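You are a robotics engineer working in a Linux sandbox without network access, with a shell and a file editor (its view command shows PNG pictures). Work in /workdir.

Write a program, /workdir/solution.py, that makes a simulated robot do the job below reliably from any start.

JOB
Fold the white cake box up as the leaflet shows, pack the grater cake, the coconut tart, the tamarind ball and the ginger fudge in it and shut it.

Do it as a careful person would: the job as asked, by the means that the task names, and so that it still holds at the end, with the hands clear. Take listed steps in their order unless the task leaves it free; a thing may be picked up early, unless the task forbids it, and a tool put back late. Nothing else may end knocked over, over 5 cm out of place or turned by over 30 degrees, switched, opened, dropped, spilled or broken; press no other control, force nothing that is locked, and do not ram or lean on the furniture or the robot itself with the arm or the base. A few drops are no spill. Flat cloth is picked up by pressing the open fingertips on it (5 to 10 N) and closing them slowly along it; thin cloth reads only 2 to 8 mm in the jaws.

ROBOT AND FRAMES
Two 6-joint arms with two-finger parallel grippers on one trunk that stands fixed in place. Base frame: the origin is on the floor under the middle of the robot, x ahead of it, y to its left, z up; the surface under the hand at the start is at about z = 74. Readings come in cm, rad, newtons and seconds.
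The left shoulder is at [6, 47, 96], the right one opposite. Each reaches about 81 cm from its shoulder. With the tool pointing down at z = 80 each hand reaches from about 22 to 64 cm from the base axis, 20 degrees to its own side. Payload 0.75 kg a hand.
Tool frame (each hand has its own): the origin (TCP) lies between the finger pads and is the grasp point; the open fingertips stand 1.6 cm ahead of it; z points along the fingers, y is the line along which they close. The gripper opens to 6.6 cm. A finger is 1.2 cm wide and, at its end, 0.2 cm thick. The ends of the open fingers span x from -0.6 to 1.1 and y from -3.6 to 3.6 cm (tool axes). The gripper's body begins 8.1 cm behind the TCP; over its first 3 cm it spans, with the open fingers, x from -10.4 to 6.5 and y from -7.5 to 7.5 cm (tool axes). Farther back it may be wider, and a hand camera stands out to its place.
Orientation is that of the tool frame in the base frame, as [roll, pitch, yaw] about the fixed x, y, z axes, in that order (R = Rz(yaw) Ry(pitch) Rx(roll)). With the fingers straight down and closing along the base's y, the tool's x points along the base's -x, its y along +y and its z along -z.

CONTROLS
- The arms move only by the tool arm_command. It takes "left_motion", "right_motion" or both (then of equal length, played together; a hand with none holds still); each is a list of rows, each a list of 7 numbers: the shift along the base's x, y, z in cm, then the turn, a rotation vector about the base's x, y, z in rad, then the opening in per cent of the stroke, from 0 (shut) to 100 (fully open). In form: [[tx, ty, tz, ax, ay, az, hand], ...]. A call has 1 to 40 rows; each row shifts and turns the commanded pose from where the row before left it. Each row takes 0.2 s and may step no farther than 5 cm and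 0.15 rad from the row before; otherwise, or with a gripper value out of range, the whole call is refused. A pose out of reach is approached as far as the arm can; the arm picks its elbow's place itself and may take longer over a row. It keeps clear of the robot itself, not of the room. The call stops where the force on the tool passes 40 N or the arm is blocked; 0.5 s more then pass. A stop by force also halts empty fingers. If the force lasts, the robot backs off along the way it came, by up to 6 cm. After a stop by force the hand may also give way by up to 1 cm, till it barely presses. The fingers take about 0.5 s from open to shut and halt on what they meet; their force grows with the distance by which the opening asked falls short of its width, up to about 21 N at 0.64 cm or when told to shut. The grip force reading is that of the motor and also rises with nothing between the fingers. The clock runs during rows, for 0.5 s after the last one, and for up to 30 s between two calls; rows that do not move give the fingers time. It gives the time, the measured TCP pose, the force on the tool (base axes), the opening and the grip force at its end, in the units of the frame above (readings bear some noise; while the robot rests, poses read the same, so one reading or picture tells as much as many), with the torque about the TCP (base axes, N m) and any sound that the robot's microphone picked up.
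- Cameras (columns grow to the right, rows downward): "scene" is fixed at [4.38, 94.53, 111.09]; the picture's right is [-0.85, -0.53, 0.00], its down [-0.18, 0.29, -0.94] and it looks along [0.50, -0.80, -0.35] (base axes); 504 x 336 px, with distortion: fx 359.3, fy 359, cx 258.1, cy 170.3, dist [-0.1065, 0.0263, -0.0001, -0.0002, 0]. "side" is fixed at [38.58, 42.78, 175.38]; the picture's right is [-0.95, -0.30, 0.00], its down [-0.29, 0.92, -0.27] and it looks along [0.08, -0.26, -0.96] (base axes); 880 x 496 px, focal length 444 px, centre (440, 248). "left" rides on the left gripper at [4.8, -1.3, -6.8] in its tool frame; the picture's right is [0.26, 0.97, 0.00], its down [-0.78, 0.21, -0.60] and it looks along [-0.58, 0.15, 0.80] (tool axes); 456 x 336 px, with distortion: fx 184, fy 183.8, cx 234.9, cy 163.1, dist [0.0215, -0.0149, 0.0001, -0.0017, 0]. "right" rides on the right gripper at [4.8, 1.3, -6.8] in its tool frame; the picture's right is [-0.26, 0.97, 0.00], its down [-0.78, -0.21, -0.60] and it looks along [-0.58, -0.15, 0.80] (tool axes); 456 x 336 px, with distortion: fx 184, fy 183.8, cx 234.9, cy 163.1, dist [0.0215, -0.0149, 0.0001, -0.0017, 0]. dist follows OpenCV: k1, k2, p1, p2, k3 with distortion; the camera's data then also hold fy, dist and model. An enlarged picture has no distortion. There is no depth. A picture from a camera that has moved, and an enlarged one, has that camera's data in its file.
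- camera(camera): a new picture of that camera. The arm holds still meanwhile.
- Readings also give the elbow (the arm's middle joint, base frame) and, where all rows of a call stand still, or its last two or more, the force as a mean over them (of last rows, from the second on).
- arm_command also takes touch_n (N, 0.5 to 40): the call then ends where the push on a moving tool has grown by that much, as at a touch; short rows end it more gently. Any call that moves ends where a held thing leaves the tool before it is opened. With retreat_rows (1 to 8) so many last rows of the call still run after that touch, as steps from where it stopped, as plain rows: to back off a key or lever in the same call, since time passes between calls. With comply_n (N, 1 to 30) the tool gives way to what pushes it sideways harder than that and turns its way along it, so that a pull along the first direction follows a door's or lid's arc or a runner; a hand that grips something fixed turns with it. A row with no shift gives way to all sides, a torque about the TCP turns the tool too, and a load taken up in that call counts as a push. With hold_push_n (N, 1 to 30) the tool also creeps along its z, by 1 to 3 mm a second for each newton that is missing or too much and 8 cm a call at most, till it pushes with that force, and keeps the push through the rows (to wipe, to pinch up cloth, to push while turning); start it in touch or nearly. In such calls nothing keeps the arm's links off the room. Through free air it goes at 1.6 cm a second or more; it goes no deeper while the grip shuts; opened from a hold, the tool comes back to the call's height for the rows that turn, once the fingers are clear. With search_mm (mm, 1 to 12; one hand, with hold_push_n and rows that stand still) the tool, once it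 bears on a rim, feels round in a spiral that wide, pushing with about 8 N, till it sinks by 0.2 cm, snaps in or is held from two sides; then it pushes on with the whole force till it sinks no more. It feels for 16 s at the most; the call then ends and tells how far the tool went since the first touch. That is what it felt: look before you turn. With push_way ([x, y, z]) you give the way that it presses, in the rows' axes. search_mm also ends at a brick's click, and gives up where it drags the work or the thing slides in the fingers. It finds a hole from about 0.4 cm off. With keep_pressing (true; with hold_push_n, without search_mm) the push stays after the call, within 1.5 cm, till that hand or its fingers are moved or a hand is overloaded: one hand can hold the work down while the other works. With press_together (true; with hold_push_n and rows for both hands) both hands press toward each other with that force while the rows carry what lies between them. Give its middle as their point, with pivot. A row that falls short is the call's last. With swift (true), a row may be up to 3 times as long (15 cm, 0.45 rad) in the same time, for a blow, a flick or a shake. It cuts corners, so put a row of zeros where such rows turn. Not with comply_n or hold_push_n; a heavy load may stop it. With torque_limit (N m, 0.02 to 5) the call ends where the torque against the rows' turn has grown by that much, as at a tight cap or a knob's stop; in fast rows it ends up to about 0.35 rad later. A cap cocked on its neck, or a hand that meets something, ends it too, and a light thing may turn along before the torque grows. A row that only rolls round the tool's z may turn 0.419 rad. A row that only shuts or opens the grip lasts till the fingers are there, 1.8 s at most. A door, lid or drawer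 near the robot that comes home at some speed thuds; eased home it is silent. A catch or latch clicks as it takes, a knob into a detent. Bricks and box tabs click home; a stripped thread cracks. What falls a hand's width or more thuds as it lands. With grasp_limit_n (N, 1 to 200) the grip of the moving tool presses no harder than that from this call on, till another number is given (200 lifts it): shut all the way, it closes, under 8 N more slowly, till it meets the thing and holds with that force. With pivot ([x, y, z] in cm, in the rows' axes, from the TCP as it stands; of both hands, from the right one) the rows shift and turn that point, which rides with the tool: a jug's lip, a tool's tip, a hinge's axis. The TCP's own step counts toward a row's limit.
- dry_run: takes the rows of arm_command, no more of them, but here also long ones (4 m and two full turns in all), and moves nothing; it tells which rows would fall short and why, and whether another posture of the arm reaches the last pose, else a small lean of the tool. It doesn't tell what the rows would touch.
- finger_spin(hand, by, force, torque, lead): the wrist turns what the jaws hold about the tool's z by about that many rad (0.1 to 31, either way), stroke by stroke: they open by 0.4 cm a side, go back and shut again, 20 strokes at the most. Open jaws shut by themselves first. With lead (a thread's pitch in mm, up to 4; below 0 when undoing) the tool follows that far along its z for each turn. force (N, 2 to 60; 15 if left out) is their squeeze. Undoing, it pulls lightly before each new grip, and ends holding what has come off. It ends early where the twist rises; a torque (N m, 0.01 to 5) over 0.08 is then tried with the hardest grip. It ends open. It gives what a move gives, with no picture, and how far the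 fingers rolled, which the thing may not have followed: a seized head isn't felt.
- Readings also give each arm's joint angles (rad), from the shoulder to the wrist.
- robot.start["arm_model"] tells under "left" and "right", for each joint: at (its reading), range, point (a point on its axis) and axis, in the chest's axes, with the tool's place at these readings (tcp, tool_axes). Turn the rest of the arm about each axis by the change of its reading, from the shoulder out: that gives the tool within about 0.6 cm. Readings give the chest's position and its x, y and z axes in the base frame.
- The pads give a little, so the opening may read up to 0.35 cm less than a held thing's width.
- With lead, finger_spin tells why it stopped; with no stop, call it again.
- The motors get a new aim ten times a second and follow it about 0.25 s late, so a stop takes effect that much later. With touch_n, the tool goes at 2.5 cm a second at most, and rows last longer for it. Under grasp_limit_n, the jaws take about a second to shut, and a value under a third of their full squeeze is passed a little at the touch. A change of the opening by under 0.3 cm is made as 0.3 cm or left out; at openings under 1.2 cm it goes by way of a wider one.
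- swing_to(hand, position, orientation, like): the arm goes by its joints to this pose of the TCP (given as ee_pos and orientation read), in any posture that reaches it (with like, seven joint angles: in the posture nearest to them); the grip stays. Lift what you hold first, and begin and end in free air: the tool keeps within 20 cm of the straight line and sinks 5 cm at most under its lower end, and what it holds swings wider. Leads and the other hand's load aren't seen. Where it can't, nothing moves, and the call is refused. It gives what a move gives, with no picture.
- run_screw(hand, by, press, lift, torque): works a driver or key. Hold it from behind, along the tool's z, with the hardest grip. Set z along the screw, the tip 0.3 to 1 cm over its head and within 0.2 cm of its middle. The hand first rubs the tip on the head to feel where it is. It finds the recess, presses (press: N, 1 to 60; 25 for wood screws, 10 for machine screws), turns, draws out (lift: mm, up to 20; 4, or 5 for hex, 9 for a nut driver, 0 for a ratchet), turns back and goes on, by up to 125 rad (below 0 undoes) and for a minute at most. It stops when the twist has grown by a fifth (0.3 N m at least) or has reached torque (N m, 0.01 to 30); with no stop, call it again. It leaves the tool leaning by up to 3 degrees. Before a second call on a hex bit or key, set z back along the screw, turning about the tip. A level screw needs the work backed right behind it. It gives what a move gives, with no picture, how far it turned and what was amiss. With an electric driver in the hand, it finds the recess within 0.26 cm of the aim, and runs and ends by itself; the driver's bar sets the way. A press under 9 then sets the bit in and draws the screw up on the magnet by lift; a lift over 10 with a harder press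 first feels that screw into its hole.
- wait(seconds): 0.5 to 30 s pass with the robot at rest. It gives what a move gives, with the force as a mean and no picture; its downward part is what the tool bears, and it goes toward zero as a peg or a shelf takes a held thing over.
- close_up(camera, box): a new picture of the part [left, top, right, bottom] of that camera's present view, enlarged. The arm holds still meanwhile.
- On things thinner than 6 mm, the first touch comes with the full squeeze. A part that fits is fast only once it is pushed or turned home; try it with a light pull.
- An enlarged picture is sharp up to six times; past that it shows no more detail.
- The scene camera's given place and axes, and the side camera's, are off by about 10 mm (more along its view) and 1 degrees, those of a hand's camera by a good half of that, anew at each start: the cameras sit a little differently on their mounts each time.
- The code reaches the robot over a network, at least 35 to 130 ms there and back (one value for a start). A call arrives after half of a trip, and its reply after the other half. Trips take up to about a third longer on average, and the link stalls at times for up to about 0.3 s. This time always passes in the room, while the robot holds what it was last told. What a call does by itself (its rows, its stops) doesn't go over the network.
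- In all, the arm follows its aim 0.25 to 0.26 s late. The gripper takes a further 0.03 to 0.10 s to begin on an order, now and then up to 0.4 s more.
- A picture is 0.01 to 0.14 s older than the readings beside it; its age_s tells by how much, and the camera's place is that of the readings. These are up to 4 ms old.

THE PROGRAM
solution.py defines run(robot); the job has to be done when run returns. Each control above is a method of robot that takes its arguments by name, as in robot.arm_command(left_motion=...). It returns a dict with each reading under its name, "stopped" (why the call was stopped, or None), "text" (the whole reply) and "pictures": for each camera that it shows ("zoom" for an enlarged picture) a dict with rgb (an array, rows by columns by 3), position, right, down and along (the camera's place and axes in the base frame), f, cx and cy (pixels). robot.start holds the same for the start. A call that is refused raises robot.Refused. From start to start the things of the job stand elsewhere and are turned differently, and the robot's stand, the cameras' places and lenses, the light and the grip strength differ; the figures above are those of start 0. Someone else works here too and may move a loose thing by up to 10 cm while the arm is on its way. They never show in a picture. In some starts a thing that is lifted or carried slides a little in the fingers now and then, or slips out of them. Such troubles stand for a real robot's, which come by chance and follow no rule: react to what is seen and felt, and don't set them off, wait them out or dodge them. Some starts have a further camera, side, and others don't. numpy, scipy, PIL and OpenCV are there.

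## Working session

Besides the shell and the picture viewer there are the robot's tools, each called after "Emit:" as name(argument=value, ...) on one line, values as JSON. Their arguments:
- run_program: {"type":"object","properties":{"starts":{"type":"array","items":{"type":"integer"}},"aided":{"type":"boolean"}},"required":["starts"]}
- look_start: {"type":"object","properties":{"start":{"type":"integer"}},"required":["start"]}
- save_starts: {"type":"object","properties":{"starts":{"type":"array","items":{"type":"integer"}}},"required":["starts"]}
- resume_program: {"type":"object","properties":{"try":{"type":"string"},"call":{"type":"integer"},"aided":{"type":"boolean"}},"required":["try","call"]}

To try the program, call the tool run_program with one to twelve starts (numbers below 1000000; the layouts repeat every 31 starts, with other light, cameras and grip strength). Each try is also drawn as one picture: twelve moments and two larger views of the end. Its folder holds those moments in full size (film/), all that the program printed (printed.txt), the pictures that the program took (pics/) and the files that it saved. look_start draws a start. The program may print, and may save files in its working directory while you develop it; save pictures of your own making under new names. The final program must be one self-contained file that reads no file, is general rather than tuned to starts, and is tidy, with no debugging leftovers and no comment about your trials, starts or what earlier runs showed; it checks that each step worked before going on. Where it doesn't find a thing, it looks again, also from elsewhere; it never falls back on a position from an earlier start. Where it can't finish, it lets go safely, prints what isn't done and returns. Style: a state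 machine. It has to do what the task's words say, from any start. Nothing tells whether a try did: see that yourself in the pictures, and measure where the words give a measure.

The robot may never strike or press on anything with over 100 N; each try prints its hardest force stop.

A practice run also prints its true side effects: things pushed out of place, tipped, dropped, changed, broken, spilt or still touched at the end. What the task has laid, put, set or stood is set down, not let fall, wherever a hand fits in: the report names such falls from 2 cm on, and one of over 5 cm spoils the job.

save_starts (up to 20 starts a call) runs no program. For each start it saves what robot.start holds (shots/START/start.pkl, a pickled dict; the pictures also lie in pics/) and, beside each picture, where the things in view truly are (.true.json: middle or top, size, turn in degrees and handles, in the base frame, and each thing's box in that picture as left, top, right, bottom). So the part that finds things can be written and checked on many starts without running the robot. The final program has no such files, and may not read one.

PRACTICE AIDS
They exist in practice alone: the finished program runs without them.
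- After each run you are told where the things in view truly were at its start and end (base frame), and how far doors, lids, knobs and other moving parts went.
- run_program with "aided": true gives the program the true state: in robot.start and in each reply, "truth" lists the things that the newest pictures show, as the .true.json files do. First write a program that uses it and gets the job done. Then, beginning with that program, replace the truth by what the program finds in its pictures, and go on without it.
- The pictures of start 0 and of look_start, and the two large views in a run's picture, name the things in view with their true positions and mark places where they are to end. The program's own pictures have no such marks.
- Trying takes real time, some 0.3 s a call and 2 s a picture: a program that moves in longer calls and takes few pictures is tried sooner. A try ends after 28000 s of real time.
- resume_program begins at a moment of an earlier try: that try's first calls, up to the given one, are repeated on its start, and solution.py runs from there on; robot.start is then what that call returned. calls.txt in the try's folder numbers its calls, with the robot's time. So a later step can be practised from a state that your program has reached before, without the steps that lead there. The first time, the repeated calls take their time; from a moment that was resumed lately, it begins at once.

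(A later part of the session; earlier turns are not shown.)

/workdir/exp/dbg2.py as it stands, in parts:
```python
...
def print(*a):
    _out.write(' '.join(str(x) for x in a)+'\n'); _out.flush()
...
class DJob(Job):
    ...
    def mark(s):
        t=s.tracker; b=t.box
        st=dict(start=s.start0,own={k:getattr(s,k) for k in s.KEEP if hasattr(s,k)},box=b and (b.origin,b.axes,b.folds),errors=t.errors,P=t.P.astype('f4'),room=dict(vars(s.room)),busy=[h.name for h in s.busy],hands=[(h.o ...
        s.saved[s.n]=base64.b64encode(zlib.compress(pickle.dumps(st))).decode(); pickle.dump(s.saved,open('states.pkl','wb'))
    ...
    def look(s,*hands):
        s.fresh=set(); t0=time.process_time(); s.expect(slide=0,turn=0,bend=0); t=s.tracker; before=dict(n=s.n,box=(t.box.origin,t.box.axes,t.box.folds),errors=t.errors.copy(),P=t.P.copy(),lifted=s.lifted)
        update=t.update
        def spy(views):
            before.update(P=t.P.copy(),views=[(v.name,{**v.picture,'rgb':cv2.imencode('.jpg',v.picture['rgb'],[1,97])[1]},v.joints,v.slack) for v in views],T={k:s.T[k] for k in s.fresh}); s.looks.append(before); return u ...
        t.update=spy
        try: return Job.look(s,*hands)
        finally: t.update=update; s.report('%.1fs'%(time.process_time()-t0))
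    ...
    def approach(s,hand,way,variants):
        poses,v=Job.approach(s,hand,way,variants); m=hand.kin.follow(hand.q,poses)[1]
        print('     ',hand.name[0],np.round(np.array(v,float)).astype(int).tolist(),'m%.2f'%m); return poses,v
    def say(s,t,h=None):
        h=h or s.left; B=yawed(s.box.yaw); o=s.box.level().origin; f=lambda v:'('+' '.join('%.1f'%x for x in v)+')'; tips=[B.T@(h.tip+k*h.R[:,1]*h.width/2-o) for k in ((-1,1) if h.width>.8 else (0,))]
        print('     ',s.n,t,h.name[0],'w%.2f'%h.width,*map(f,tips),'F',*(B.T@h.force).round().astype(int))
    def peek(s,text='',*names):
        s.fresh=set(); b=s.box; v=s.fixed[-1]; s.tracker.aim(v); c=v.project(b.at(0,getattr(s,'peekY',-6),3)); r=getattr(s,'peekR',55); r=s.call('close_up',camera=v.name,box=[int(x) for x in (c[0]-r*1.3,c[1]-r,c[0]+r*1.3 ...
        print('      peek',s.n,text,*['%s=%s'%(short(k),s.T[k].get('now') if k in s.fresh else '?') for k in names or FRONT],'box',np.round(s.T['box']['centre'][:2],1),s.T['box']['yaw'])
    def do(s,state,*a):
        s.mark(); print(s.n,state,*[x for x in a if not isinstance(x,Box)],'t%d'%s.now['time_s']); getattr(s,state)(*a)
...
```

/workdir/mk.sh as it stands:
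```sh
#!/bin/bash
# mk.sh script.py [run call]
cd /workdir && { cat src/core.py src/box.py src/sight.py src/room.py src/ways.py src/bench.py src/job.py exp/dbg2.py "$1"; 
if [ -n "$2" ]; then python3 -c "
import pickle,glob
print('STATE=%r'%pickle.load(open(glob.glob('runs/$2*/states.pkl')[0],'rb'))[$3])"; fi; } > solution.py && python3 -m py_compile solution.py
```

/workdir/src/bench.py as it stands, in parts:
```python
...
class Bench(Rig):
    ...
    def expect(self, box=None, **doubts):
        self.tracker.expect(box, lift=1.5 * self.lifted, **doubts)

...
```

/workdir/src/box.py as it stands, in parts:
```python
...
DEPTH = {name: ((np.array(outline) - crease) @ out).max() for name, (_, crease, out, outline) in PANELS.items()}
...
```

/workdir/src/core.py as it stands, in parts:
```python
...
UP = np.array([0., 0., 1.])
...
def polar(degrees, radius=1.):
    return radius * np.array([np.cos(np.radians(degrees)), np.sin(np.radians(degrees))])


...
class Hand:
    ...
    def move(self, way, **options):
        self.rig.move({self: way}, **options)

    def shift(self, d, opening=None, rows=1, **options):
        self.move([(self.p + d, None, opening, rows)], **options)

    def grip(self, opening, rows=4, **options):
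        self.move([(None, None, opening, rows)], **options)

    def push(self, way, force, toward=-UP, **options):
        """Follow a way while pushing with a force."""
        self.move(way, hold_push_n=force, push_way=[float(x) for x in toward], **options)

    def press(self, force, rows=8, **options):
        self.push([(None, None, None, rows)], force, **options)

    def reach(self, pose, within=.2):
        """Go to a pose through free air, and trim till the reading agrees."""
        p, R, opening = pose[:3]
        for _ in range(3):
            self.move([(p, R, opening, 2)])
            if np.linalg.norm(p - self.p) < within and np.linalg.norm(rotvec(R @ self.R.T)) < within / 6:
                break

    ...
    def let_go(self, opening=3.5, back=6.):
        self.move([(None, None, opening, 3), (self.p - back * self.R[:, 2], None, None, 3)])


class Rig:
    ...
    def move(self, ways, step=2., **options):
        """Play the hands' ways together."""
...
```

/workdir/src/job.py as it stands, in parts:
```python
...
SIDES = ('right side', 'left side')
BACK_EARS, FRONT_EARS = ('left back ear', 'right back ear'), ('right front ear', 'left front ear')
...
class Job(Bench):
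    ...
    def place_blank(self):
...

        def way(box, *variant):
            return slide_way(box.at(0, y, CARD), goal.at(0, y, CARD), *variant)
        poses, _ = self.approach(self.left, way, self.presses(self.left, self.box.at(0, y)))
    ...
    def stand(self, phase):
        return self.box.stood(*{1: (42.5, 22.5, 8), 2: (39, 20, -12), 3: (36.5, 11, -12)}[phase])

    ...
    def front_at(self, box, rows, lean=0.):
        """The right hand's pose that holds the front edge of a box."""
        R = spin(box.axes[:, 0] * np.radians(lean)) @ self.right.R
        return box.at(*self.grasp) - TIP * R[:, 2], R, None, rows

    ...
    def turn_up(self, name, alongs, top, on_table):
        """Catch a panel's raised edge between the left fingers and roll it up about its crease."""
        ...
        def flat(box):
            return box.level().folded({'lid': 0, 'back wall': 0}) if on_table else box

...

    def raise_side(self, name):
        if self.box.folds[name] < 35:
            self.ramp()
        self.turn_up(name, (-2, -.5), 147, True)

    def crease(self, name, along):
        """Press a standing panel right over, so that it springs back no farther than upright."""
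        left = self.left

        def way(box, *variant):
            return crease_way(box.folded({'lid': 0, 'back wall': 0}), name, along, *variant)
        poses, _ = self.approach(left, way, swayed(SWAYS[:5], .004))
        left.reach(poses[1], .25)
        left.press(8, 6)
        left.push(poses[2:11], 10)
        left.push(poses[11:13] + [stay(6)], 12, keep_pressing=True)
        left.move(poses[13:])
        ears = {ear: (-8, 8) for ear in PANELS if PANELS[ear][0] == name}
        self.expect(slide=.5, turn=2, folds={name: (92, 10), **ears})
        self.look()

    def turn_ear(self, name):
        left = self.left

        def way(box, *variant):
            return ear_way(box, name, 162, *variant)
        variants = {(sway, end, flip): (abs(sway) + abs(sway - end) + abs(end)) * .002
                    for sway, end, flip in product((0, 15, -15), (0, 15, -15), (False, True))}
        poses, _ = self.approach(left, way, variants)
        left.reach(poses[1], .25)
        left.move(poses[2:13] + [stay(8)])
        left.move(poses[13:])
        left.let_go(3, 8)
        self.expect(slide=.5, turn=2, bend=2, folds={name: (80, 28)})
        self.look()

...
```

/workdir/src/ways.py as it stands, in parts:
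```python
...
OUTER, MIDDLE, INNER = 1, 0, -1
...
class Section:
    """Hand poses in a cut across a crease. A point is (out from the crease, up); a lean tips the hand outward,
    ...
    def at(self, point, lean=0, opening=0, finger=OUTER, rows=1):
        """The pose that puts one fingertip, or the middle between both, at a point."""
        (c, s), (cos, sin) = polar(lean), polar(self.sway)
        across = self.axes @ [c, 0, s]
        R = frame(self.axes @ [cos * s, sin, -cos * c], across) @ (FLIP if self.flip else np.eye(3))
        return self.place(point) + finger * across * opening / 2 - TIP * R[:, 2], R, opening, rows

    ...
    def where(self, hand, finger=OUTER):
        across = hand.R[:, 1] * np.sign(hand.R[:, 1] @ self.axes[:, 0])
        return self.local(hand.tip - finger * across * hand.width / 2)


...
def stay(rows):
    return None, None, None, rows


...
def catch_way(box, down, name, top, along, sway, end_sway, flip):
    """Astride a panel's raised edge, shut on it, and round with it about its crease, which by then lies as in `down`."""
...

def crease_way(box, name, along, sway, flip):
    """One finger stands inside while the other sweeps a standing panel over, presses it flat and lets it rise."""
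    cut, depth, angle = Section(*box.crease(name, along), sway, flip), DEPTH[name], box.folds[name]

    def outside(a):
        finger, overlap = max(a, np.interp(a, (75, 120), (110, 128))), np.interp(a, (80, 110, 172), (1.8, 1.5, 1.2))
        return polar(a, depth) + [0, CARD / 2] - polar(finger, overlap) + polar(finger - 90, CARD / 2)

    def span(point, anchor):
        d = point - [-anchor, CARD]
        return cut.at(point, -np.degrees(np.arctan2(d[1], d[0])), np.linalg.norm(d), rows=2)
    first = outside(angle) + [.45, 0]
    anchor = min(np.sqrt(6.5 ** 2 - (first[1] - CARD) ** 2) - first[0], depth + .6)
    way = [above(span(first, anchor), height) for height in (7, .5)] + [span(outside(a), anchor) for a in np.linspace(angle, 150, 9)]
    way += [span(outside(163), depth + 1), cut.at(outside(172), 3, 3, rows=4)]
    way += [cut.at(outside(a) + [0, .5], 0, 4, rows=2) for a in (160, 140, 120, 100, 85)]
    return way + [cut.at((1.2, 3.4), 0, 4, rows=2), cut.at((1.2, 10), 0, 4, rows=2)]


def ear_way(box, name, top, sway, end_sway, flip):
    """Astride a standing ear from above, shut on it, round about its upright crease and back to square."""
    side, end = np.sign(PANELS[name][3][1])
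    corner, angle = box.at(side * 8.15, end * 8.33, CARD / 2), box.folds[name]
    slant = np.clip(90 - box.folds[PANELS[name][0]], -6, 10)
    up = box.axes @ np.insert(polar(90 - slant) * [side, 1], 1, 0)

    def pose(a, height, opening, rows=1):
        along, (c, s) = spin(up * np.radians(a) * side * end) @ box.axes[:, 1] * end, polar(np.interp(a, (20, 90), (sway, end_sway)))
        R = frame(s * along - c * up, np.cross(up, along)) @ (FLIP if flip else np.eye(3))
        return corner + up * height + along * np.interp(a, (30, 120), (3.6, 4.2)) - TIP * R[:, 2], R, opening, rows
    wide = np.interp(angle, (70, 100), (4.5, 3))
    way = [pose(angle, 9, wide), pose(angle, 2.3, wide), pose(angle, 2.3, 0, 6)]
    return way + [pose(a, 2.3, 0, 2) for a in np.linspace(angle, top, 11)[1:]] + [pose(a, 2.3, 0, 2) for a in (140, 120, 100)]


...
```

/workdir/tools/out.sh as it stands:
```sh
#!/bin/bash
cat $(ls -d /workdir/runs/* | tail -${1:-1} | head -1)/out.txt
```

```bash
cd /workdir; cat > tools/pk.py <<'E'
import sys,glob,cv2,numpy as np,os
run=sorted(glob.glob('/workdir/runs/*'))[-1] if sys.argv[1]=='last' else glob.glob('/workdir/runs/%s_*'%sys.argv[1])[0]
pat=sys.argv[2]; cols=int(sys.argv[3]); w=int(sys.argv[4]); fs=sorted(glob.glob(run+'/pics/*%s*.png'%pat))
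fs=eval('fs[%s]'%sys.argv[5]) if len(sys.argv)>5 else fs
ims=[]
for f in fs:
    i=cv2.imread(f); i=cv2.resize(i,(w,int(w*.75)),interpolation=cv2.INTER_AREA); cv2.putText(i,os.path.basename(f)[:-4],(3,14),0,.45,(0,0,255),1); ims.append(i)
ims+=[ims[0]*0]*(-len(ims)%cols)
cv2.imwrite('/workdir/view/a.png',np.vstack([np.hstack(ims[i:i+cols]) for i in range(0,len(ims),cols)]))
E
python3 tools/pk.py last zoom 4 330 -8:
```

```text
(no output)
```

View /workdir/view/a.png

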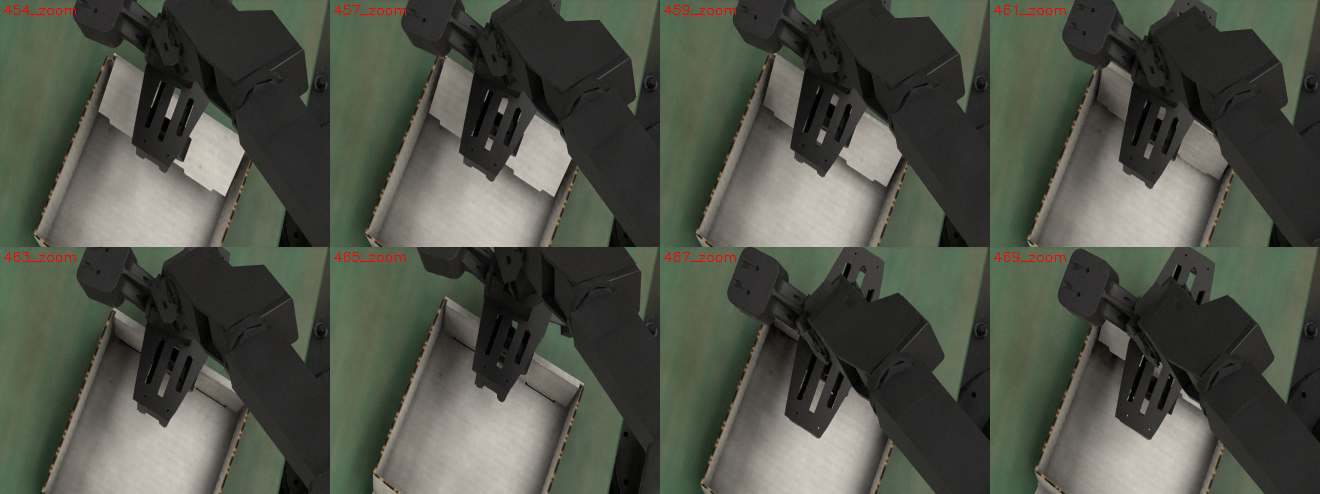

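```bash
cd /workdir; sed -i "s/for k in names or FRONT\]/for k in names or FRONT+SIDES]/" exp/dbg2.py; cat > exp/s4.py <<'E'
def script(j):
    left=j.left; j.peekY=-7; j.peekR=45; j.verbose='l'; j.busy={left}
    cut=Section(*j.box.crease('front wall'),0,False)
    o,z=cut.where(left,INNER); print(o,z); F2=lambda dy,z,lean,w,rows:cut.at((o+dy,z),lean,w,INNER,rows)
    left.move([F2(0,5.6,-32,0,5),F2(0,5.6,-32,5.5,12),F2(0,5.5,-15,5.5,3),F2(0,5.4,8,5.5,3)]); j.peek('astride')
    F3=lambda z,w,rows=3,lean=0,o=.2:cut.at((o,z),lean,w,OUTER,rows)
    left.move([F3(4.6,3.3,7,14),F3(4.6,2.2,4,28),F3(4.6,1.5,4,40)]); j.peek('held'); j.mark()
    left.press(12,8); j.peek('pressed')
    z=cut.where(left)[1]
    left.move([F3(z,1.6,4,20),F3(z-.3,1.6,4,0)]); j.peek('upright')
    left.move([F3(2.8,1.6,4)]); j.peek('V')
    left.move([F3(1.6,1.6,4)]); j.peek('low')
    left.move([F3(1.6,0,6),stay(4)]); j.peek('squeezed')
    left.grip(4,4); j.peek('open')
E
./mk.sh exp/s4.py 124 399
```

```text
(no output)
```

Emit:
resume_program(try="124_start0", call=399, aided=true)

```text
start 0: the program ran to its end; ended at 555 s after 16 calls; force stops 0; side effects: sweet box is still touched; sweet box inner is still touched; picture: runs/125_start0/film.png
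truly, at the start (base frame, cm): white cake box middle [41.0, 19.8, 74.1], turned 17.0 degrees; grater cake middle [45.0, -8.2, 75.5], turned -69.0 degrees; white cake box inside top [41.0, 19.9, 74.3], turned 17.0 degrees; coconut tart middle [47.3, -15.9, 75.4], turned -73.0 degrees; tamarind ball middle [53.0, -5.7, 75.7], turned -73.0 degrees; ginger fudge middle [55.4, -13.4, 75.4], turned 7.0 degrees; white cake box left side middle [30.9, 16.7, 74.1], turned to 0.0 degrees (shut 90.0, open 0.0); white cake box left front ear middle [34.1, 5.9, 74.1], turned to -0.0 degrees (shut 90.0, open 0.0); white cake box front wall middle [44.2, 9.1, 74.1], turned to -0.0 degrees (shut 90.0, open 0.0); white cake box wall top middle [45.0, 6.4, 74.1], turned to -0.0 degrees (shut 90.0, open 0.0); white cake box left back ear middle [27.7, 27.3, 74.1], turned to 0.0 degrees (shut 90.0, open 0.0); cooling tray middle [50.2, -10.8, 74.6], turned -73.0 degrees; white cake box inner wall middle [45.8, 3.8, 74.1], turned to 0.0 degrees (shut 90.0, open 0.0); white cake box back wall middle [37.9, 30.4, 74.1], turned to -0.0 degrees (shut 90.0, open 0.0); white cake box right side middle [51.2, 22.8, 74.1], turned to 0.0 degrees (shut 90.0, open 0.0); white cake box right front ear middle [54.4, 12.0, 74.1], turned to -0.0 degrees (shut 90.0, open 0.0)
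truly, at the end (base frame, cm): white cake box middle [37.9, 21.7, 74.1], turned -9.0 degrees; grater cake middle [45.0, -8.2, 75.5], turned -69.0 degrees; white cake box inside top [37.9, 21.9, 74.3], turned -9.0 degrees; coconut tart middle [47.3, -15.9, 75.4], turned -73.0 degrees; tamarind ball middle [53.0, -5.7, 75.7], turned -73.0 degrees; ginger fudge middle [55.4, -13.4, 75.4], turned 7.0 degrees; white cake box inner wall middle [36.8, 15.0, 77.0], turned to 55.4 degrees (shut 90.0, open 0.0); white cake box front wall middle [36.5, 13.1, 76.6], turned to 88.3 degrees (shut 90.0, open 0.0); white cake box wall top middle [36.6, 13.4, 79.0], turned to 93.6 degrees (shut 90.0, open 0.0); white cake box right side middle [45.9, 20.5, 76.6], turned to 89.6 degrees (shut 90.0, open 0.0); white cake box left side middle [29.8, 22.9, 76.6], turned to 89.6 degrees (shut 90.0, open 0.0); white cake box right back ear middle [44.5, 29.4, 76.6], turned to 84.9 degrees (shut 90.0, open 0.0); white cake box left back ear middle [33.8, 31.1, 76.6], turned to 83.1 degrees (shut 90.0, open 0.0); white cake box back wall middle [39.5, 32.7, 74.5], turned to 9.1 degrees (shut 90.0, open 0.0); cooling tray middle [50.2, -10.8, 74.6], turned -73.0 degrees; white cake box lid middle [41.0, 42.6, 77.8], turned to 11.6 degrees (shut 90.0, open 0.0)
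truly, parts that move: white cake box left side turns from 90 (shut) to 0 (open) degrees: 0 at the start, 0 to 90 on the way, 89.6 at the end; white cake box left front ear turns from 90 (shut) to 0 (open) degrees: -0 at the start, -0 to 92.2 on the way, 89.5 at the end; white cake box front wall turns from 90 (shut) to 0 (open) degrees: -0 at the start, -0 to 90.1 on the way, 88.3 at the end; white cake box wall top turns from 90 (shut) to 0 (open) degrees: -0 at the start, -0 to 97 on the way, 93.6 at the end; white cake box left back ear turns from 90 (shut) to 0 (open) degrees: 0 at the start, 0 to 83.4 on the way, 83.1 at the end; white cake box inner wall turns from 90 (shut) to 0 (open) degrees: 0 at the start, 0 to 63.2 on the way, 55.4 at the end; white cake box back wall turns from 90 (shut) to 0 (open) degrees: -0 at the start, -0 to 9.7 on the way, 9.1 at the end; white cake box right side turns from 90 (shut) to 0 (open) degrees: 0 at the start, 0 to 90 on the way, 89.6 at the end
```

```bash
cd /workdir; tools/out.sh
```

```text
-3.038184993179656 5.794386001509563
      400  l w5.51 (0.1 -10.9 4.7) (0.1 -5.4 5.4) F -8 9 4
      peek 401 astride fwall=88.3 top=43.1 inner=53.6 Rside=81.6 Lside=81.6 box [38.4 22.8] -9.0
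      402  l w1.70 (0.0 -8.9 4.8) (0.0 -7.6 5.9) F -9 11 9
      peek 403 held fwall=88.2 top=37.1 inner=44.0 Rside=81.9 Lside=81.8 box [38.5 23.3] -9.0
      404  l w1.77 (0.1 -9.0 4.6) (0.1 -7.7 5.7) F -10 8 15
      peek 405 pressed fwall=87.3 top=41.8 inner=46.6 Rside=81.9 Lside=81.8 box [38.5 23.3] -9.0
      406  l w1.67 (0.2 -9.4 5.6) (0.2 -7.8 5.5) F 1 -4 19
      peek 407 upright fwall=84.8 top=48.9 inner=54.1 Rside=82.6 Lside=82.6 box [38.6 23.3] -9.0
      408  l w1.97 (0.2 -8.7 2.4) (0.2 -6.8 2.3) F -9 5 24
      peek 409 V fwall=90.1 top=96.8 inner=60.5 Rside=90.0 Lside=90.0 box [38.5 23.3] -9.0
      410  l w2.11 (0.3 -8.7 1.9) (0.3 -6.6 1.9) F 1 2 33
      peek 411 low fwall=89.5 top=97.0 inner=61.1 Rside=90.0 Lside=90.0 box [38.5 23.3] -9.0
      412  l w2.07 (0.5 -9.6 1.9) (0.5 -7.5 1.9) F -10 17 28
      peek 413 squeezed fwall=88.7 top=96.2 inner=63.2 Rside=90.0 Lside=90.0 box [38.5 22.5] -8.0
      414  l w4.05 (-0.5 -11.1 0.2) (-0.5 -7.1 0.3) F -4 4 9
      peek 415 open fwall=88.3 top=93.6 inner=55.4 Rside=89.6 Lside=89.6 box [37.9 21.7] -9.0
END 415
```

```bash
cd /workdir; cat > exp/s4.py <<'E'
def script(j):
    left=j.left; j.peekY=-7; j.peekR=45; j.verbose='l'; j.busy={left}
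    cut=Section(*j.box.crease('front wall'),0,False)
    o,z=cut.where(left,INNER); print(o,z); F2=lambda dy,z,lean,w,rows:cut.at((o+dy,z),lean,w,INNER,rows)
    left.move([F2(0,5.6,-32,0,5),F2(0,5.6,-32,5.5,12),F2(0,5.4,-15,5.5,3),F2(0,4.9,0,5.5,3)])
    F3=lambda z,w,rows=3,lean=0,o=.35:cut.at((o,z),lean,w,OUTER,rows)
    left.move([F3(4.7,3.3,7),F3(4.3,2.9),F3(3.4,2.7),F3(2.4,2.7)]); j.peek('V')
    left.move([F3(2.6,0,8),stay(4)]); j.peek('squeezed'); j.mark()
    left.grip(0,5,grasp_limit_n=4); j.peek('light')
    left.shift(-1.2*UP,rows=6); j.peek('wiped')
    left.grip(0,5,grasp_limit_n=200); j.peek('hard')
    left.grip(4,4); j.peek('open')
E
./mk.sh exp/s4.py 124 399
```

```text
(no output)
```

Emit:
resume_program(try="124_start0", call=399, aided=true)

```text
start 0: the program ran to its end; ended at 551 s after 13 calls; force stops 0; side effects: sweet box is still touched; sweet box inner is still touched; picture: runs/126_start0/film.png
truly, at the start (base frame, cm): white cake box middle [41.0, 19.8, 74.1], turned 17.0 degrees; grater cake middle [45.0, -8.2, 75.5], turned -69.0 degrees; white cake box inside top [41.0, 19.9, 74.3], turned 17.0 degrees; coconut tart middle [47.3, -15.9, 75.4], turned -73.0 degrees; tamarind ball middle [53.0, -5.7, 75.7], turned -73.0 degrees; ginger fudge middle [55.4, -13.4, 75.4], turned 7.0 degrees; white cake box left side middle [30.9, 16.7, 74.1], turned to 0.0 degrees (shut 90.0, open 0.0); white cake box left front ear middle [34.1, 5.9, 74.1], turned to -0.0 degrees (shut 90.0, open 0.0); white cake box front wall middle [44.2, 9.1, 74.1], turned to -0.0 degrees (shut 90.0, open 0.0); white cake box wall top middle [45.0, 6.4, 74.1], turned to -0.0 degrees (shut 90.0, open 0.0); white cake box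 left back ear middle [27.7, 27.3, 74.1], turned to 0.0 degrees (shut 90.0, open 0.0); cooling tray middle [50.2, -10.8, 74.6], turned -73.0 degrees; white cake box inner wall middle [45.8, 3.8, 74.1], turned to 0.0 degrees (shut 90.0, open 0.0); white cake box back wall middle [37.9, 30.4, 74.1], turned to -0.0 degrees (shut 90.0, open 0.0); white cake box right side middle [51.2, 22.8, 74.1], turned to 0.0 degrees (shut 90.0, open 0.0); white cake box right front ear middle [54.4, 12.0, 74.1], turned to -0.0 degrees (shut 90.0, open 0.0)
truly, at the end (base frame, cm): white cake box middle [38.2, 22.4, 74.1], turned -9.0 degrees; grater cake middle [45.0, -8.2, 75.5], turned -69.0 degrees; white cake box inside top [38.3, 22.6, 74.3], turned -9.0 degrees; coconut tart middle [47.3, -15.9, 75.4], turned -73.0 degrees; tamarind ball middle [53.0, -5.7, 75.7], turned -73.0 degrees; ginger fudge middle [55.4, -13.4, 75.4], turned 7.0 degrees; white cake box front wall middle [36.9, 13.8, 76.6], turned to 89.2 degrees (shut 90.0, open 0.0); white cake box inner wall middle [37.1, 15.1, 77.2], turned to 111.6 degrees (shut 90.0, open 0.0); white cake box wall top middle [37.0, 14.1, 79.3], turned to 50.4 degrees (shut 90.0, open 0.0); white cake box right front ear middle [42.2, 13.4, 76.7], turned to 89.5 degrees (shut 90.0, open 0.0); white cake box left front ear middle [31.7, 15.0, 76.7], turned to 89.5 degrees (shut 90.0, open 0.0); white cake box right side middle [46.4, 21.2, 76.6], turned to 87.7 degrees (shut 90.0, open 0.0); white cake box left side middle [30.1, 23.7, 76.6], turned to 87.7 degrees (shut 90.0, open 0.0); white cake box right back ear middle [45.0, 30.1, 76.7], turned to 85.0 degrees (shut 90.0, open 0.0); white cake box left back ear middle [34.1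, 31.8, 76.7], turned to 83.2 degrees (shut 90.0, open 0.0); white cake box back wall middle [39.9, 33.4, 74.5], turned to 9.1 degrees (shut 90.0, open 0.0)
truly, parts that move: white cake box left side turns from 90 (shut) to 0 (open) degrees: 0 at the start, 0 to 87.9 on the way, 87.7 at the end; white cake box left front ear turns from 90 (shut) to 0 (open) degrees: -0 at the start, -0 to 91.8 on the way, 89.5 at the end; white cake box front wall turns from 90 (shut) to 0 (open) degrees: -0 at the start, -0 to 90.6 on the way, 89.2 at the end; white cake box wall top turns from 90 (shut) to 0 (open) degrees: -0 at the start, -0 to 60.3 on the way, 50.4 at the end; white cake box left back ear turns from 90 (shut) to 0 (open) degrees: 0 at the start, 0 to 83.4 on the way, 83.2 at the end; white cake box inner wall turns from 90 (shut) to 0 (open) degrees: 0 at the start, 0 to 121.7 on the way, 111.6 at the end; white cake box back wall turns from 90 (shut) to 0 (open) degrees: -0 at the start, -0 to 9.7 on the way, 9.1 at the end; white cake box right side turns from 90 (shut) to 0 (open) degrees: 0 at the start, 0 to 87.9 on the way, 87.7 at the end
```

```bash
cd /workdir; tools/out.sh
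```

```text
-3.038184993179656 5.794386001509563
      400  l w5.47 (0.0 -11.0 5.1) (0.1 -5.5 5.1) F -8 8 5
      401  l w2.89 (0.3 -9.4 3.7) (0.3 -6.5 3.6) F 0 1 23
      peek 402 V fwall=90.3 top=34.4 inner=98.1 Rside=83.9 Lside=83.9 box [38.5 22.6] -9.0
      403  l w0.82 (0.2 -9.4 2.1) (0.2 -8.6 2.1) F 1 0 16
      peek 404 squeezed fwall=90.6 top=57.7 inner=121.6 Rside=87.6 Lside=87.6 box [38.4 22.6] -9.0
      405  l w0.95 (0.0 -9.5 1.7) (-0.0 -8.5 1.7) F 2 -1 8
      peek 406 light fwall=90.5 top=58.8 inner=119.6 Rside=87.8 Lside=87.8 box [38.3 22.6] -9.0
      407  l w0.95 (-0.1 -9.6 0.4) (-0.1 -8.6 0.4) F 4 -1 8
      peek 408 wiped fwall=90.5 top=59.8 inner=119.5 Rside=87.9 Lside=87.9 box [38.3 22.5] -9.0
      409  l w0.82 (-0.1 -9.5 0.3) (-0.1 -8.7 0.3) F 3 -2 12
      peek 410 hard fwall=90.5 top=60.3 inner=119.2 Rside=87.9 Lside=87.9 box [38.3 22.5] -9.0
      411  l w3.98 (-0.1 -11.4 0.3) (-0.2 -7.4 0.3) F 3 -3 9
      peek 412 open fwall=89.2 top=50.4 inner=111.6 Rside=87.7 Lside=87.7 box [38.2 22.4] -9.0
END 412
```

```bash
cd /workdir; cat > exp/s4.py <<'E'
def script(j):
    left=j.left; j.peekY=-7; j.peekR=45; j.verbose='l'; j.busy={left}
    cut=Section(*j.box.crease('front wall'),0,False)
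    o,z=cut.where(left,INNER); print(o,z); F2=lambda dy,z,lean,w,rows:cut.at((o+dy,z),lean,w,INNER,rows)
    left.move([F2(0,5.6,-32,0,5),F2(0,5.6,-32,5.5,12),F2(0,5.5,-15,5.5,3),F2(0,5.5,8,5.5,3)])
    F3=lambda z,w,rows=3,lean=0,o=.25:cut.at((o,z),lean,w,OUTER,rows)
    left.move([F3(4.7,3.3,7,14),F3(4.7,1.9,5,30)]); j.peek('held')
    left.press(14,6); j.peek('pressed')
    left.push([F3(cut.where(left)[1],1.7,6,0),stay(3)],18); j.peek('upright'); j.mark()
    z=cut.where(left)[1]
    left.move([F3(z+.3,2.8,4),F3(1.5,2.8,4)]); j.peek('low')
    left.move([F3(2.,0,8),stay(4)]); j.peek('squeezed'); j.mark()
    left.grip(0,5,grasp_limit_n=4); j.peek('light')
    left.shift(-1*UP,rows=6); j.peek('wiped')
    left.grip(4,4,grasp_limit_n=200); j.peek('open')
E
./mk.sh exp/s4.py 124 399
```

```text
(no output)
```

Emit:
resume_program(try="124_start0", call=399, aided=true)

```text
start 0: the program ran to its end; ended at 557 s after 17 calls; force stops 0; side effects: sweet box is still touched; sweet box inner is still touched; picture: runs/127_start0/film.png
truly, at the start (base frame, cm): white cake box middle [41.0, 19.8, 74.1], turned 17.0 degrees; grater cake middle [45.0, -8.2, 75.5], turned -69.0 degrees; white cake box inside top [41.0, 19.9, 74.3], turned 17.0 degrees; coconut tart middle [47.3, -15.9, 75.4], turned -73.0 degrees; tamarind ball middle [53.0, -5.7, 75.7], turned -73.0 degrees; ginger fudge middle [55.4, -13.4, 75.4], turned 7.0 degrees; white cake box left side middle [30.9, 16.7, 74.1], turned to 0.0 degrees (shut 90.0, open 0.0); white cake box left front ear middle [34.1, 5.9, 74.1], turned to -0.0 degrees (shut 90.0, open 0.0); white cake box front wall middle [44.2, 9.1, 74.1], turned to -0.0 degrees (shut 90.0, open 0.0);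 white cake box wall top middle [45.0, 6.4, 74.1], turned to -0.0 degrees (shut 90.0, open 0.0); white cake box left back ear middle [27.7, 27.3, 74.1], turned to 0.0 degrees (shut 90.0, open 0.0); cooling tray middle [50.2, -10.8, 74.6], turned -73.0 degrees; white cake box inner wall middle [45.8, 3.8, 74.1], turned to 0.0 degrees (shut 90.0, open 0.0); white cake box back wall middle [37.9, 30.4, 74.1], turned to -0.0 degrees (shut 90.0, open 0.0); white cake box right side middle [51.2, 22.8, 74.1], turned to 0.0 degrees (shut 90.0, open 0.0); white cake box right front ear middle [54.4, 12.0, 74.1], turned to -0.0 degrees (shut 90.0, open 0.0)
truly, at the end (base frame, cm): white cake box middle [37.6, 21.7, 74.1], turned -8.0 degrees; grater cake middle [45.0, -8.2, 75.5], turned -69.0 degrees; white cake box inside top [37.6, 21.9, 74.3], turned -8.0 degrees; coconut tart middle [47.3, -15.9, 75.4], turned -73.0 degrees; tamarind ball middle [53.0, -5.7, 75.7], turned -73.0 degrees; ginger fudge middle [55.4, -13.4, 75.4], turned 7.0 degrees; white cake box front wall middle [36.4, 13.0, 76.6], turned to 87.5 degrees (shut 90.0, open 0.0); white cake box inner wall middle [36.6, 15.0, 78.0], turned to 104.7 degrees (shut 90.0, open 0.0); white cake box wall top middle [36.4, 13.1, 79.4], turned to 30.6 degrees (shut 90.0, open 0.0); white cake box right front ear middle [41.8, 12.7, 76.8], turned to 89.3 degrees (shut 90.0, open 0.0); white cake box right side middle [45.8, 20.6, 76.6], turned to 85.7 degrees (shut 90.0, open 0.0); white cake box left side middle [29.3, 22.8, 76.6], turned to 85.7 degrees (shut 90.0, open 0.0); white cake box right back ear middle [44.3, 29.4, 76.8], turned to 84.7 degrees (shut 90.0, open 0.0); white cake box left back ear middle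 [33.2, 31.0, 76.8], turned to 82.9 degrees (shut 90.0, open 0.0); white cake box back wall middle [39.1, 32.7, 74.5], turned to 9.2 degrees (shut 90.0, open 0.0); cooling tray middle [50.2, -10.8, 74.6], turned -73.0 degrees
truly, parts that move: white cake box left side turns from 90 (shut) to 0 (open) degrees: 0 at the start, 0 to 85.7 on the way, 85.7 at the end; white cake box left front ear turns from 90 (shut) to 0 (open) degrees: -0 at the start, -0 to 91.5 on the way, 89.3 at the end; white cake box front wall turns from 90 (shut) to 0 (open) degrees: -0 at the start, -0 to 89.1 on the way, 87.5 at the end; white cake box wall top turns from 90 (shut) to 0 (open) degrees: -0 at the start, -0 to 42.9 on the way, 30.6 at the end; white cake box left back ear turns from 90 (shut) to 0 (open) degrees: 0 at the start, 0 to 83.4 on the way, 82.9 at the end; white cake box inner wall turns from 90 (shut) to 0 (open) degrees: 0 at the start, 0 to 112.5 on the way, 104.7 at the end; white cake box back wall turns from 90 (shut) to 0 (open) degrees: -0 at the start, -0 to 9.7 on the way, 9.2 at the end; white cake box right side turns from 90 (shut) to 0 (open) degrees: 0 at the start, 0 to 85.7 on the way, 85.7 at the end
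```

```bash
cd /workdir; tools/out.sh
```

```text
-3.038184993179656 5.794386001509563
      400  l w5.47 (0.0 -10.9 4.8) (0.0 -5.5 5.5) F -8 9 4
      401  l w2.07 (0.0 -9.0 4.8) (0.1 -7.2 5.9) F -9 10 7
      peek 402 held fwall=88.3 top=38.4 inner=46.9 Rside=81.6 Lside=81.6 box [38.4 23.2] -9.0
      403  l w2.07 (0.1 -9.2 4.4) (0.1 -7.4 5.4) F -5 3 16
      peek 404 pressed fwall=86.3 top=42.3 inner=62.7 Rside=82.0 Lside=82.0 box [38.4 23.1] -9.0
      405  l w1.77 (0.3 -9.3 5.0) (0.3 -7.5 5.0) F 1 -3 16
      peek 406 upright fwall=87.6 top=38.1 inner=85.7 Rside=83.3 Lside=83.3 box [38.6 23. ] -9.0
      407  l w3.23 (-0.0 -8.8 0.3) (-0.0 -5.6 0.3) F 2 -3 16
      peek 408 low fwall=88.9 top=36.1 inner=107.6 Rside=85.2 Lside=85.2 box [38.2 23.3] -9.0
      409  l w3.06 (-0.4 -10.1 1.3) (-0.4 -7.1 1.3) F -5 3 -4
      peek 410 squeezed fwall=89.1 top=33.4 inner=112.0 Rside=85.5 Lside=85.5 box [37.6 22. ] -8.0
      411  l w3.09 (-0.4 -10.2 1.3) (-0.4 -7.1 1.3) F 3 -2 -4
      peek 412 light fwall=89.1 top=33.2 inner=112.3 Rside=85.7 Lside=85.7 box [37.5 22. ] -8.0
      413  l w3.09 (-0.3 -10.4 0.2) (-0.3 -7.3 0.3) F -1 0 6
      peek 414 wiped fwall=89.1 top=33.2 inner=112.5 Rside=85.7 Lside=85.7 box [37.6 21.8] -8.0
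      415  l w4.01 (-0.3 -10.9 0.3) (-0.3 -6.9 0.3) F 1 1 6
      peek 416 open fwall=87.5 top=30.6 inner=104.7 Rside=85.7 Lside=85.7 box [37.6 21.7] -8.0
END 416
```

```bash
cd /workdir; python3 - <<'E'
p='src/ways.py'; s=open(p).read()
old=s[s.index("def crease_way"):s.index("def ear_way")]
open('exp/crease_old.py','w').write(old)
s=s.replace(old,'''def flatten_way(box, name, top, along, sway, flip):
    """From a pinch on a panel rolled inward: the outer finger stays on it while the hand opens and stands up,
    presses it flat, and lets it rise again."""
    cut = Section(*box.crease(name, along), sway, flip)
    out, z = polar(top - 4, DEPTH[name] - 2.4) + [.1, .2]
    way = [cut.at((out, z), 90 - top + d, 2.4 * np.sin(np.radians(d)) + .9, rows=2) for d in np.linspace(0, top - 90, 5)[1:]]
    return way + [cut.at(point, 0, 4.5, rows=3) for point in ((out, z), (out - .3, 2.2), (0, 3), (1.2, 3), (1.2, 9))]


''')
open(p,'w').write(s)
p='src/job.py'; s=open(p).read()
a=s.index("    def crease(self"); b=s.index("    def turn_ear(self")
open('exp/crease_old.py','a').write(s[a:b]); s=s[:a]+s[b:]
a=s.index("        def way(box, *variant):\n            return catch_way"); b=s.index("    def raise_side")
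s=s[:a]+'''        def way(box, along, sway, end, flip):
            last = flatten_way(flat(box), name, top, along, end, flip) if on_table else []
            return catch_way(box, flat(box), name, top, along, sway, end, flip) + last
        variants = {(along, sway, end, flip): .02 * k + abs(sway) * .002 + abs(sway - end) * .003 + abs(end) * .001
                    for k, along in enumerate(alongs) for sway, flip in swayed() for end in {sway, 0}}
        poses, _ = self.approach(left, way, variants)
        left.move(poses[1:2])
        left.reach(poses[2])
        left.move(poses[3:4])
        down = flat(self.box)
        self.move({left: [(*poses[4][:3], 10)], **({right: [self.front_at(down, 10)]} if self.lifted else {})})
        self.lifted = False
        if on_table:
            left.push(poses[5:11], 3)
            self.peek('rolled',name)
            left.move(poses[11:16])
            self.peek('fork',name)
            left.press(12, 10)
            self.peek('flat',name)
            left.move(poses[16:])
        else:
            left.move(poses[5:] + [stay(5)])
            left.move(poses[-2:3:-1])
            left.let_go(3.5, 8)
        held = {'wall top': (12, 5), 'inner wall': (32, 5)} if name in SIDES else {}
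        self.expect(down, slide=.7, turn=2, bend=2, folds={name: (.6 * top - 5, 28), 'lid': (8, 6), 'back wall': (0, 3), **held})
        self.look()

'''+s[b:]
s=s.replace("self.turn_up(name, (-2, -.5), 147, True)","self.turn_up(name, (-2, -.5), 145, True)")
open(p,'w').write(s)
E
cat > exp/s5.py <<'E'
def script(j):
    j.peekY=0; j.peekR=70
    for e in SIDES: j.do('raise_side',e)
    for e in BACK_EARS: j.do('turn_ear',e)
    j.do('soften_back'); j.do('release_front'); j.do('carry',j.stand(2))
    for e in FRONT_EARS: j.do('turn_front_ear',e)
    j.do('lift_front')
E
./mk.sh exp/s5.py 116 159
```

```text
(no output)
```

Emit:
resume_program(try="116_start0", call=159, aided=true)

```text
start 0: the program ran to its end; ended at 457 s after 195 calls; force stops 0; side effects: none; picture: runs/128_start0/film.png
truly, at the start (base frame, cm): white cake box middle [41.0, 19.8, 74.1], turned 17.0 degrees; grater cake middle [45.0, -8.2, 75.5], turned -69.0 degrees; white cake box inside top [41.0, 19.9, 74.3], turned 17.0 degrees; coconut tart middle [47.3, -15.9, 75.4], turned -73.0 degrees; tamarind ball middle [53.0, -5.7, 75.7], turned -73.0 degrees; ginger fudge middle [55.4, -13.4, 75.4], turned 7.0 degrees; white cake box left side middle [30.9, 16.7, 74.1], turned to 0.0 degrees (shut 90.0, open 0.0); white cake box left front ear middle [34.1, 5.9, 74.1], turned to -0.0 degrees (shut 90.0, open 0.0); white cake box front wall middle [44.2, 9.1, 74.1], turned to -0.0 degrees (shut 90.0, open 0.0); white cake box wall top middle [45.0, 6.4, 74.1], turned to -0.0 degrees (shut 90.0, open 0.0); white cake box left back ear middle [27.7, 27.3, 74.1], turned to 0.0 degrees (shut 90.0, open 0.0); cooling tray middle [50.2, -10.8, 74.6], turned -73.0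 degrees; white cake box inner wall middle [45.8, 3.8, 74.1], turned to 0.0 degrees (shut 90.0, open 0.0); white cake box back wall middle [37.9, 30.4, 74.1], turned to -0.0 degrees (shut 90.0, open 0.0); white cake box right side middle [51.2, 22.8, 74.1], turned to 0.0 degrees (shut 90.0, open 0.0); white cake box right front ear middle [54.4, 12.0, 74.1], turned to -0.0 degrees (shut 90.0, open 0.0)
truly, at the end (base frame, cm): white cake box middle [39.1, 21.5, 74.1], turned -9.0 degrees; grater cake middle [45.0, -8.2, 75.5], turned -69.0 degrees; white cake box inside top [39.1, 21.6, 74.3], turned -9.0 degrees; coconut tart middle [47.3, -15.9, 75.4], turned -73.0 degrees; tamarind ball middle [53.0, -5.7, 75.7], turned -73.0 degrees; ginger fudge middle [55.4, -13.4, 75.4], turned 7.0 degrees; white cake box left back ear middle [34.4, 30.9, 77.2], turned to 83.7 degrees (shut 90.0, open 0.0); white cake box right back ear middle [46.6, 28.9, 77.3], turned to 86.2 degrees (shut 90.0, open 0.0); white cake box left side middle [30.4, 22.8, 76.5], turned to 76.1 degrees (shut 90.0, open 0.0); white cake box back wall middle [40.8, 32.4, 74.5], turned to 9.0 degrees (shut 90.0, open 0.0); white cake box right side middle [47.9, 20.1, 76.5], turned to 72.0 degrees (shut 90.0, open 0.0); white cake box left front ear middle [31.9, 13.9, 77.2], turned to 85.0 degrees (shut 90.0, open 0.0); white cake box right front ear middle [43.8, 12.0, 77.4], turned to 84.6 degrees (shut 90.0, open 0.0); white cake box front wall middle [37.5, 11.3, 76.0], turned to 47.6 degrees (shut 90.0, open 0.0); white cake box wall top middle [37.2, 9.4, 78.0], turned to 1.4 degrees (shut 90.0, open 0.0); white cake box lid middle [42.4, 42.4, 77.7], turned to 11.2 degrees (shut 90.0,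 open 0.0)
truly, parts that move: white cake box left side turns from 90 (shut) to 0 (open) degrees: 0 at the start, 0 to 138.8 on the way, 76.1 at the end; white cake box left front ear turns from 90 (shut) to 0 (open) degrees: -0 at the start, -4.8 to 152.3 on the way, 85 at the end; white cake box front wall turns from 90 (shut) to 0 (open) degrees: -0 at the start, -2.6 to 94.1 on the way, 47.6 at the end; white cake box wall top turns from 90 (shut) to 0 (open) degrees: -0 at the start, -6.7 to 14.8 on the way, 1.4 at the end; white cake box left back ear turns from 90 (shut) to 0 (open) degrees: 0 at the start, -4 to 151.7 on the way, 83.7 at the end; white cake box inner wall turns from 90 (shut) to 0 (open) degrees: 0 at the start, -4.4 to 38.3 on the way, 12.7 at the end; white cake box back wall turns from 90 (shut) to 0 (open) degrees: -0 at the start, -1.9 to 55.9 on the way, 9 at the end; white cake box right side turns from 90 (shut) to 0 (open) degrees: 0 at the start, 0 to 139.2 on the way, 72 at the end
```

```bash
cd /workdir; tools/out.sh
```

```text
159 raise_side right side t182
   164 0.97 0.4s (43.1 22.4 10) d[-0.5 -0.2  0.1] -0 fwall=8/7 top=6/7 inner=20/19 lid=16/16
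   169 0.95 0.3s (43.1 22.5 10) d[-0.5 -0.3  0. ] -0
      l [-2, 10, 10, 1] m0.13
      peek 176 rolled Rside=139.2 box [43.8 22. ] 10.0
      peek 178 fork Rside=88.5 box [42.1 22. ] 15.0
      peek 180 flat Rside=86.4 box [42.2 21.9] 15.0
   185 0.89 2.2s (41.2 21.5 16) d[-0.5 -0.4 -0. ] -1 fwall=3/0 inner=31/37 lid=11/? Rside=72/72
185 raise_side left side t211
   190 0.93 0.3s (42.0 22.8 12) d[-0.4 -0.3  0.1] -1 inner=23/26 lid=17/? Rside=60/58
   195 0.91 0.3s (41.9 22.9 13) d[-0.5 -0.3 -0. ] -0
      l [-2, 0, 0, 0] m0.14
      peek 202 rolled Lside=138.8 box [42.3 22.3] 12.0
      peek 204 fork Lside=127.2 box [42.9 22.2] 10.0
      peek 206 flat Lside=137.7 box [43.  22.2] 10.0
   211 0.88 2.2s (43.0 21.8 8) d[-0.5 -0.3 -0. ] 0 inner=32/37 lid=12/? Lside=77/77
211 turn_ear left back ear t241
   216 0.89 0.3s (43.1 21.8 8) d[-0.4 -0.3 -0. ] 0
      l [0, 0, 0] m0.28
   227 0.90 1.8s (43.0 21.8 8) d[-0.5 -0.3 -0. ] -1 Lbear=84/85
227 turn_ear right back ear t268
   232 0.89 0.3s (43.0 21.8 8) d[-0.5 -0.3 -0. ] -1
      l [0, 0, 1] m0.44
   243 0.90 1.8s (42.9 21.8 9) d[-0.5 -0.3 -0. ] -0 Rside=70/72 Rbear=88/87
243 soften_back t292
   248 0.89 0.3s (42.9 21.8 9) d[-0.5 -0.3 -0. ] -0
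      l [-81, 20, 0] m0.42
   258 0.89 1.0s (42.7 21.7 7) d[-0.5 -0.3 -0. ] 0 top=13/13 inner=31/32 bwall=7/6
258 release_front t312
   263 0.93 0.9s (42.7 22.3 7) d[-0.4 -0.3  0.1] 0 top=4/? inner=6/?
263 carry t320
   267 0.90 0.5s (42.6 22.3 7) d[-0.5 -0.3  0.1] -0
      l [3, 0, 0] m0.31
   275 0.89 0.5s (39.0 20.2 -12) d[-0.4 -0.2  0.1] -1
275 turn_front_ear right front ear t338
   281 0.82 0.7s (39.0 20.1 -12) d[-0.4 -0.3  0.1] -1 inner=5/12
      r [64, 30, 1] m0.25
   290 0.84 0.3s (39.2 20.6 -12) d[-0.5 -0.3 -0.1] -1 bwall=10/?
      l [15, 0, 1] m0.20
   301 0.87 2.1s (38.8 21.3 -9) d[-0.4 -0.3 -0. ] -0 Rfear=86/85
303 turn_front_ear left front ear t382
   309 0.87 0.3s (38.6 20.9 -9) d[-0.4 -0.2 -0. ] -0 inner=5/12
      r [76, 36, 0] m0.26
   318 0.85 0.3s (38.7 21.3 -9) d[-0.5 -0.3 -0. ] -1 inner=5/12
      l [15, 0, 0] m0.12
   328 0.88 2.0s (38.6 21.7 -8) d[-0.5 -0.3 -0.1] -0 Lfear=87/85
330 lift_front t424
   335 0.89 0.3s (38.5 21.3 -9) d[-0.4 -0.3 -0. ] -0
      l [-32, 10, 1] m0.31
   343 0.88 0.3s (38.8 21.1 -9) d[-0.4 -0.3  0.1] -0 top=8/1 inner=5/12
      r [0, 0] m0.18
   354 0.89 1.7s (38.6 21.2 -9) d[-0.5 -0.3  0.1] -0 fwall=50/48 inner=3/?
END 354
```

```bash
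cd /workdir; python3 - <<'E'
p='src/ways.py'; s=open(p).read()
a=s.index("    out, z = polar(top - 4"); b=s.index("def ear_way")
s=s[:a]+'''    radius, rises = DEPTH[name] - 2.4, np.linspace(0, top - 90, 5)[1:]
    way = [cut.at(polar(top + d / 7, radius) + [0, .3], 90 - top + d, 2.4 * np.sin(np.radians(d)) + .8, rows=2) for d in rises]
    z = radius * np.sin(np.radians(top + rises[-1] / 7)) + .3
    return way + [cut.at(point, 0, 4.2, rows=4) for point in ((-radius - .2, z), (-radius, 2.2), (0, 3), (1.2, 3), (1.2, 9))]


'''+s[b:]
open(p,'w').write(s)
p='src/job.py'; s=open(p).read()
s=s.replace('''            left.move(poses[11:16])
            self.peek('fork',name)
            left.press(12, 10)
''','''            self.say('')
            left.push(poses[11:13], 6)
            self.say(''); self.peek('half',name)
            left.push(poses[13:15], 6)
            self.say(''); self.peek('fork',name)
            left.push(poses[15:16] + [stay(5)], 10)
            self.say('')
''')
open(p,'w').write(s)
E
cat > exp/s5.py <<'E'
def script(j):
    j.peekY=0; j.peekR=70
    for e in SIDES: j.do('raise_side',e)
E
./mk.sh exp/s5.py 116 159
```

```text
(no output)
```

Emit:
resume_program(try="116_start0", call=159, aided=true)

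```text
start 0: the program ran to its end; ended at 245 s after 56 calls; force stops 0; side effects: sweet box inner is still touched; picture: runs/129_start0/film.png
truly, at the start (base frame, cm): white cake box middle [41.0, 19.8, 74.1], turned 17.0 degrees; grater cake middle [45.0, -8.2, 75.5], turned -69.0 degrees; white cake box inside top [41.0, 19.9, 74.3], turned 17.0 degrees; coconut tart middle [47.3, -15.9, 75.4], turned -73.0 degrees; tamarind ball middle [53.0, -5.7, 75.7], turned -73.0 degrees; ginger fudge middle [55.4, -13.4, 75.4], turned 7.0 degrees; white cake box left side middle [30.9, 16.7, 74.1], turned to 0.0 degrees (shut 90.0, open 0.0); white cake box left front ear middle [34.1, 5.9, 74.1], turned to -0.0 degrees (shut 90.0, open 0.0); white cake box front wall middle [44.2, 9.1, 74.1], turned to -0.0 degrees (shut 90.0, open 0.0); white cake box wall top middle [45.0, 6.4, 74.1], turned to -0.0 degrees (shut 90.0, open 0.0); white cake box left back ear middle [27.7, 27.3, 74.1], turned to 0.0 degrees (shut 90.0, open 0.0); cooling tray middle [50.2, -10.8, 74.6], turned -73.0 degrees; white cake box inner wall middle [45.8, 3.8, 74.1], turned to 0.0 degrees (shut 90.0, open 0.0); white cake box back wall middle [37.9, 30.4, 74.1], turned to -0.0 degrees (shut 90.0, open 0.0); white cake box right side middle [51.2, 22.8, 74.1], turned to 0.0 degrees (shut 90.0, open 0.0); white cake box right front ear middle [54.4, 12.0, 74.1], turned to -0.0 degrees (shut 90.0, open 0.0)
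truly, at the end (base frame, cm): white cake box middle [44.0, 22.0, 74.2], turned 7.0 degrees; grater cake middle [45.0, -8.2, 75.5], turned -69.0 degrees; white cake box inside top [44.0, 22.2, 74.3], turned 7.0 degrees; coconut tart middle [47.3, -15.9, 75.4], turned -73.0 degrees; tamarind ball middle [53.0, -5.7, 75.7], turned -73.0 degrees; ginger fudge middle [55.4, -13.4, 75.4], turned 7.0 degrees; white cake box inner wall middle [46.0, 6.3, 76.1], turned to 37.3 degrees (shut 90.0, open 0.0); white cake box wall top middle [45.8, 8.2, 74.3], turned to 9.5 degrees (shut 90.0, open 0.0); white cake box left front ear middle [36.9, 9.7, 76.6], turned to -1.4 degrees (shut 90.0, open 0.0); white cake box left side middle [35.6, 20.9, 76.6], turned to 81.0 degrees (shut 90.0, open 0.0); white cake box front wall middle [45.4, 11.0, 74.2], turned to 0.8 degrees (shut 90.0, open 0.0); white cake box left back ear middle [34.1, 31.9, 76.6], turned to -1.3 degrees (shut 90.0, open 0.0); white cake box right front ear middle [54.4, 12.0, 76.5], turned to -1.0 degrees (shut 90.0, open 0.0); white cake box back wall middle [42.6, 33.0, 74.2], turned to -0.0 degrees (shut 90.0, open 0.0); cooling tray middle [50.2, -10.8, 74.6], turned -73.0 degrees; white cake box right side middle [52.9, 23.1, 76.5], turned to 71.1 degrees (shut 90.0, open 0.0)
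truly, parts that move: white cake box left side turns from 90 (shut) to 0 (open) degrees: 0 at the start, 0 to 140.3 on the way, 81 at the end; white cake box left front ear turns from 90 (shut) to 0 (open) degrees: -0 at the start, -7.6 to 0.5 on the way, -1.4 at the end; white cake box front wall turns from 90 (shut) to 0 (open) degrees: -0 at the start, -0.1 to 8.3 on the way, 0.8 at the end; white cake box wall top turns from 90 (shut) to 0 (open) degrees: -0 at the start, -0 to 14.8 on the way, 9.5 at the end; white cake box left back ear turns from 90 (shut) to 0 (open) degrees: 0 at the start, -7.6 to 1 on the way, -1.3 at the end; white cake box inner wall turns from 90 (shut) to 0 (open) degrees: 0 at the start, 0 to 37.8 on the way, 37.3 at the end; white cake box back wall turns from 90 (shut) to 0 (open) degrees: -0 at the start, -2.5 to 3 on the way, -0 at the end; white cake box right side turns from 90 (shut) to 0 (open) degrees: 0 at the start, 0 to 139.6 on the way, 71.1 at the end
```

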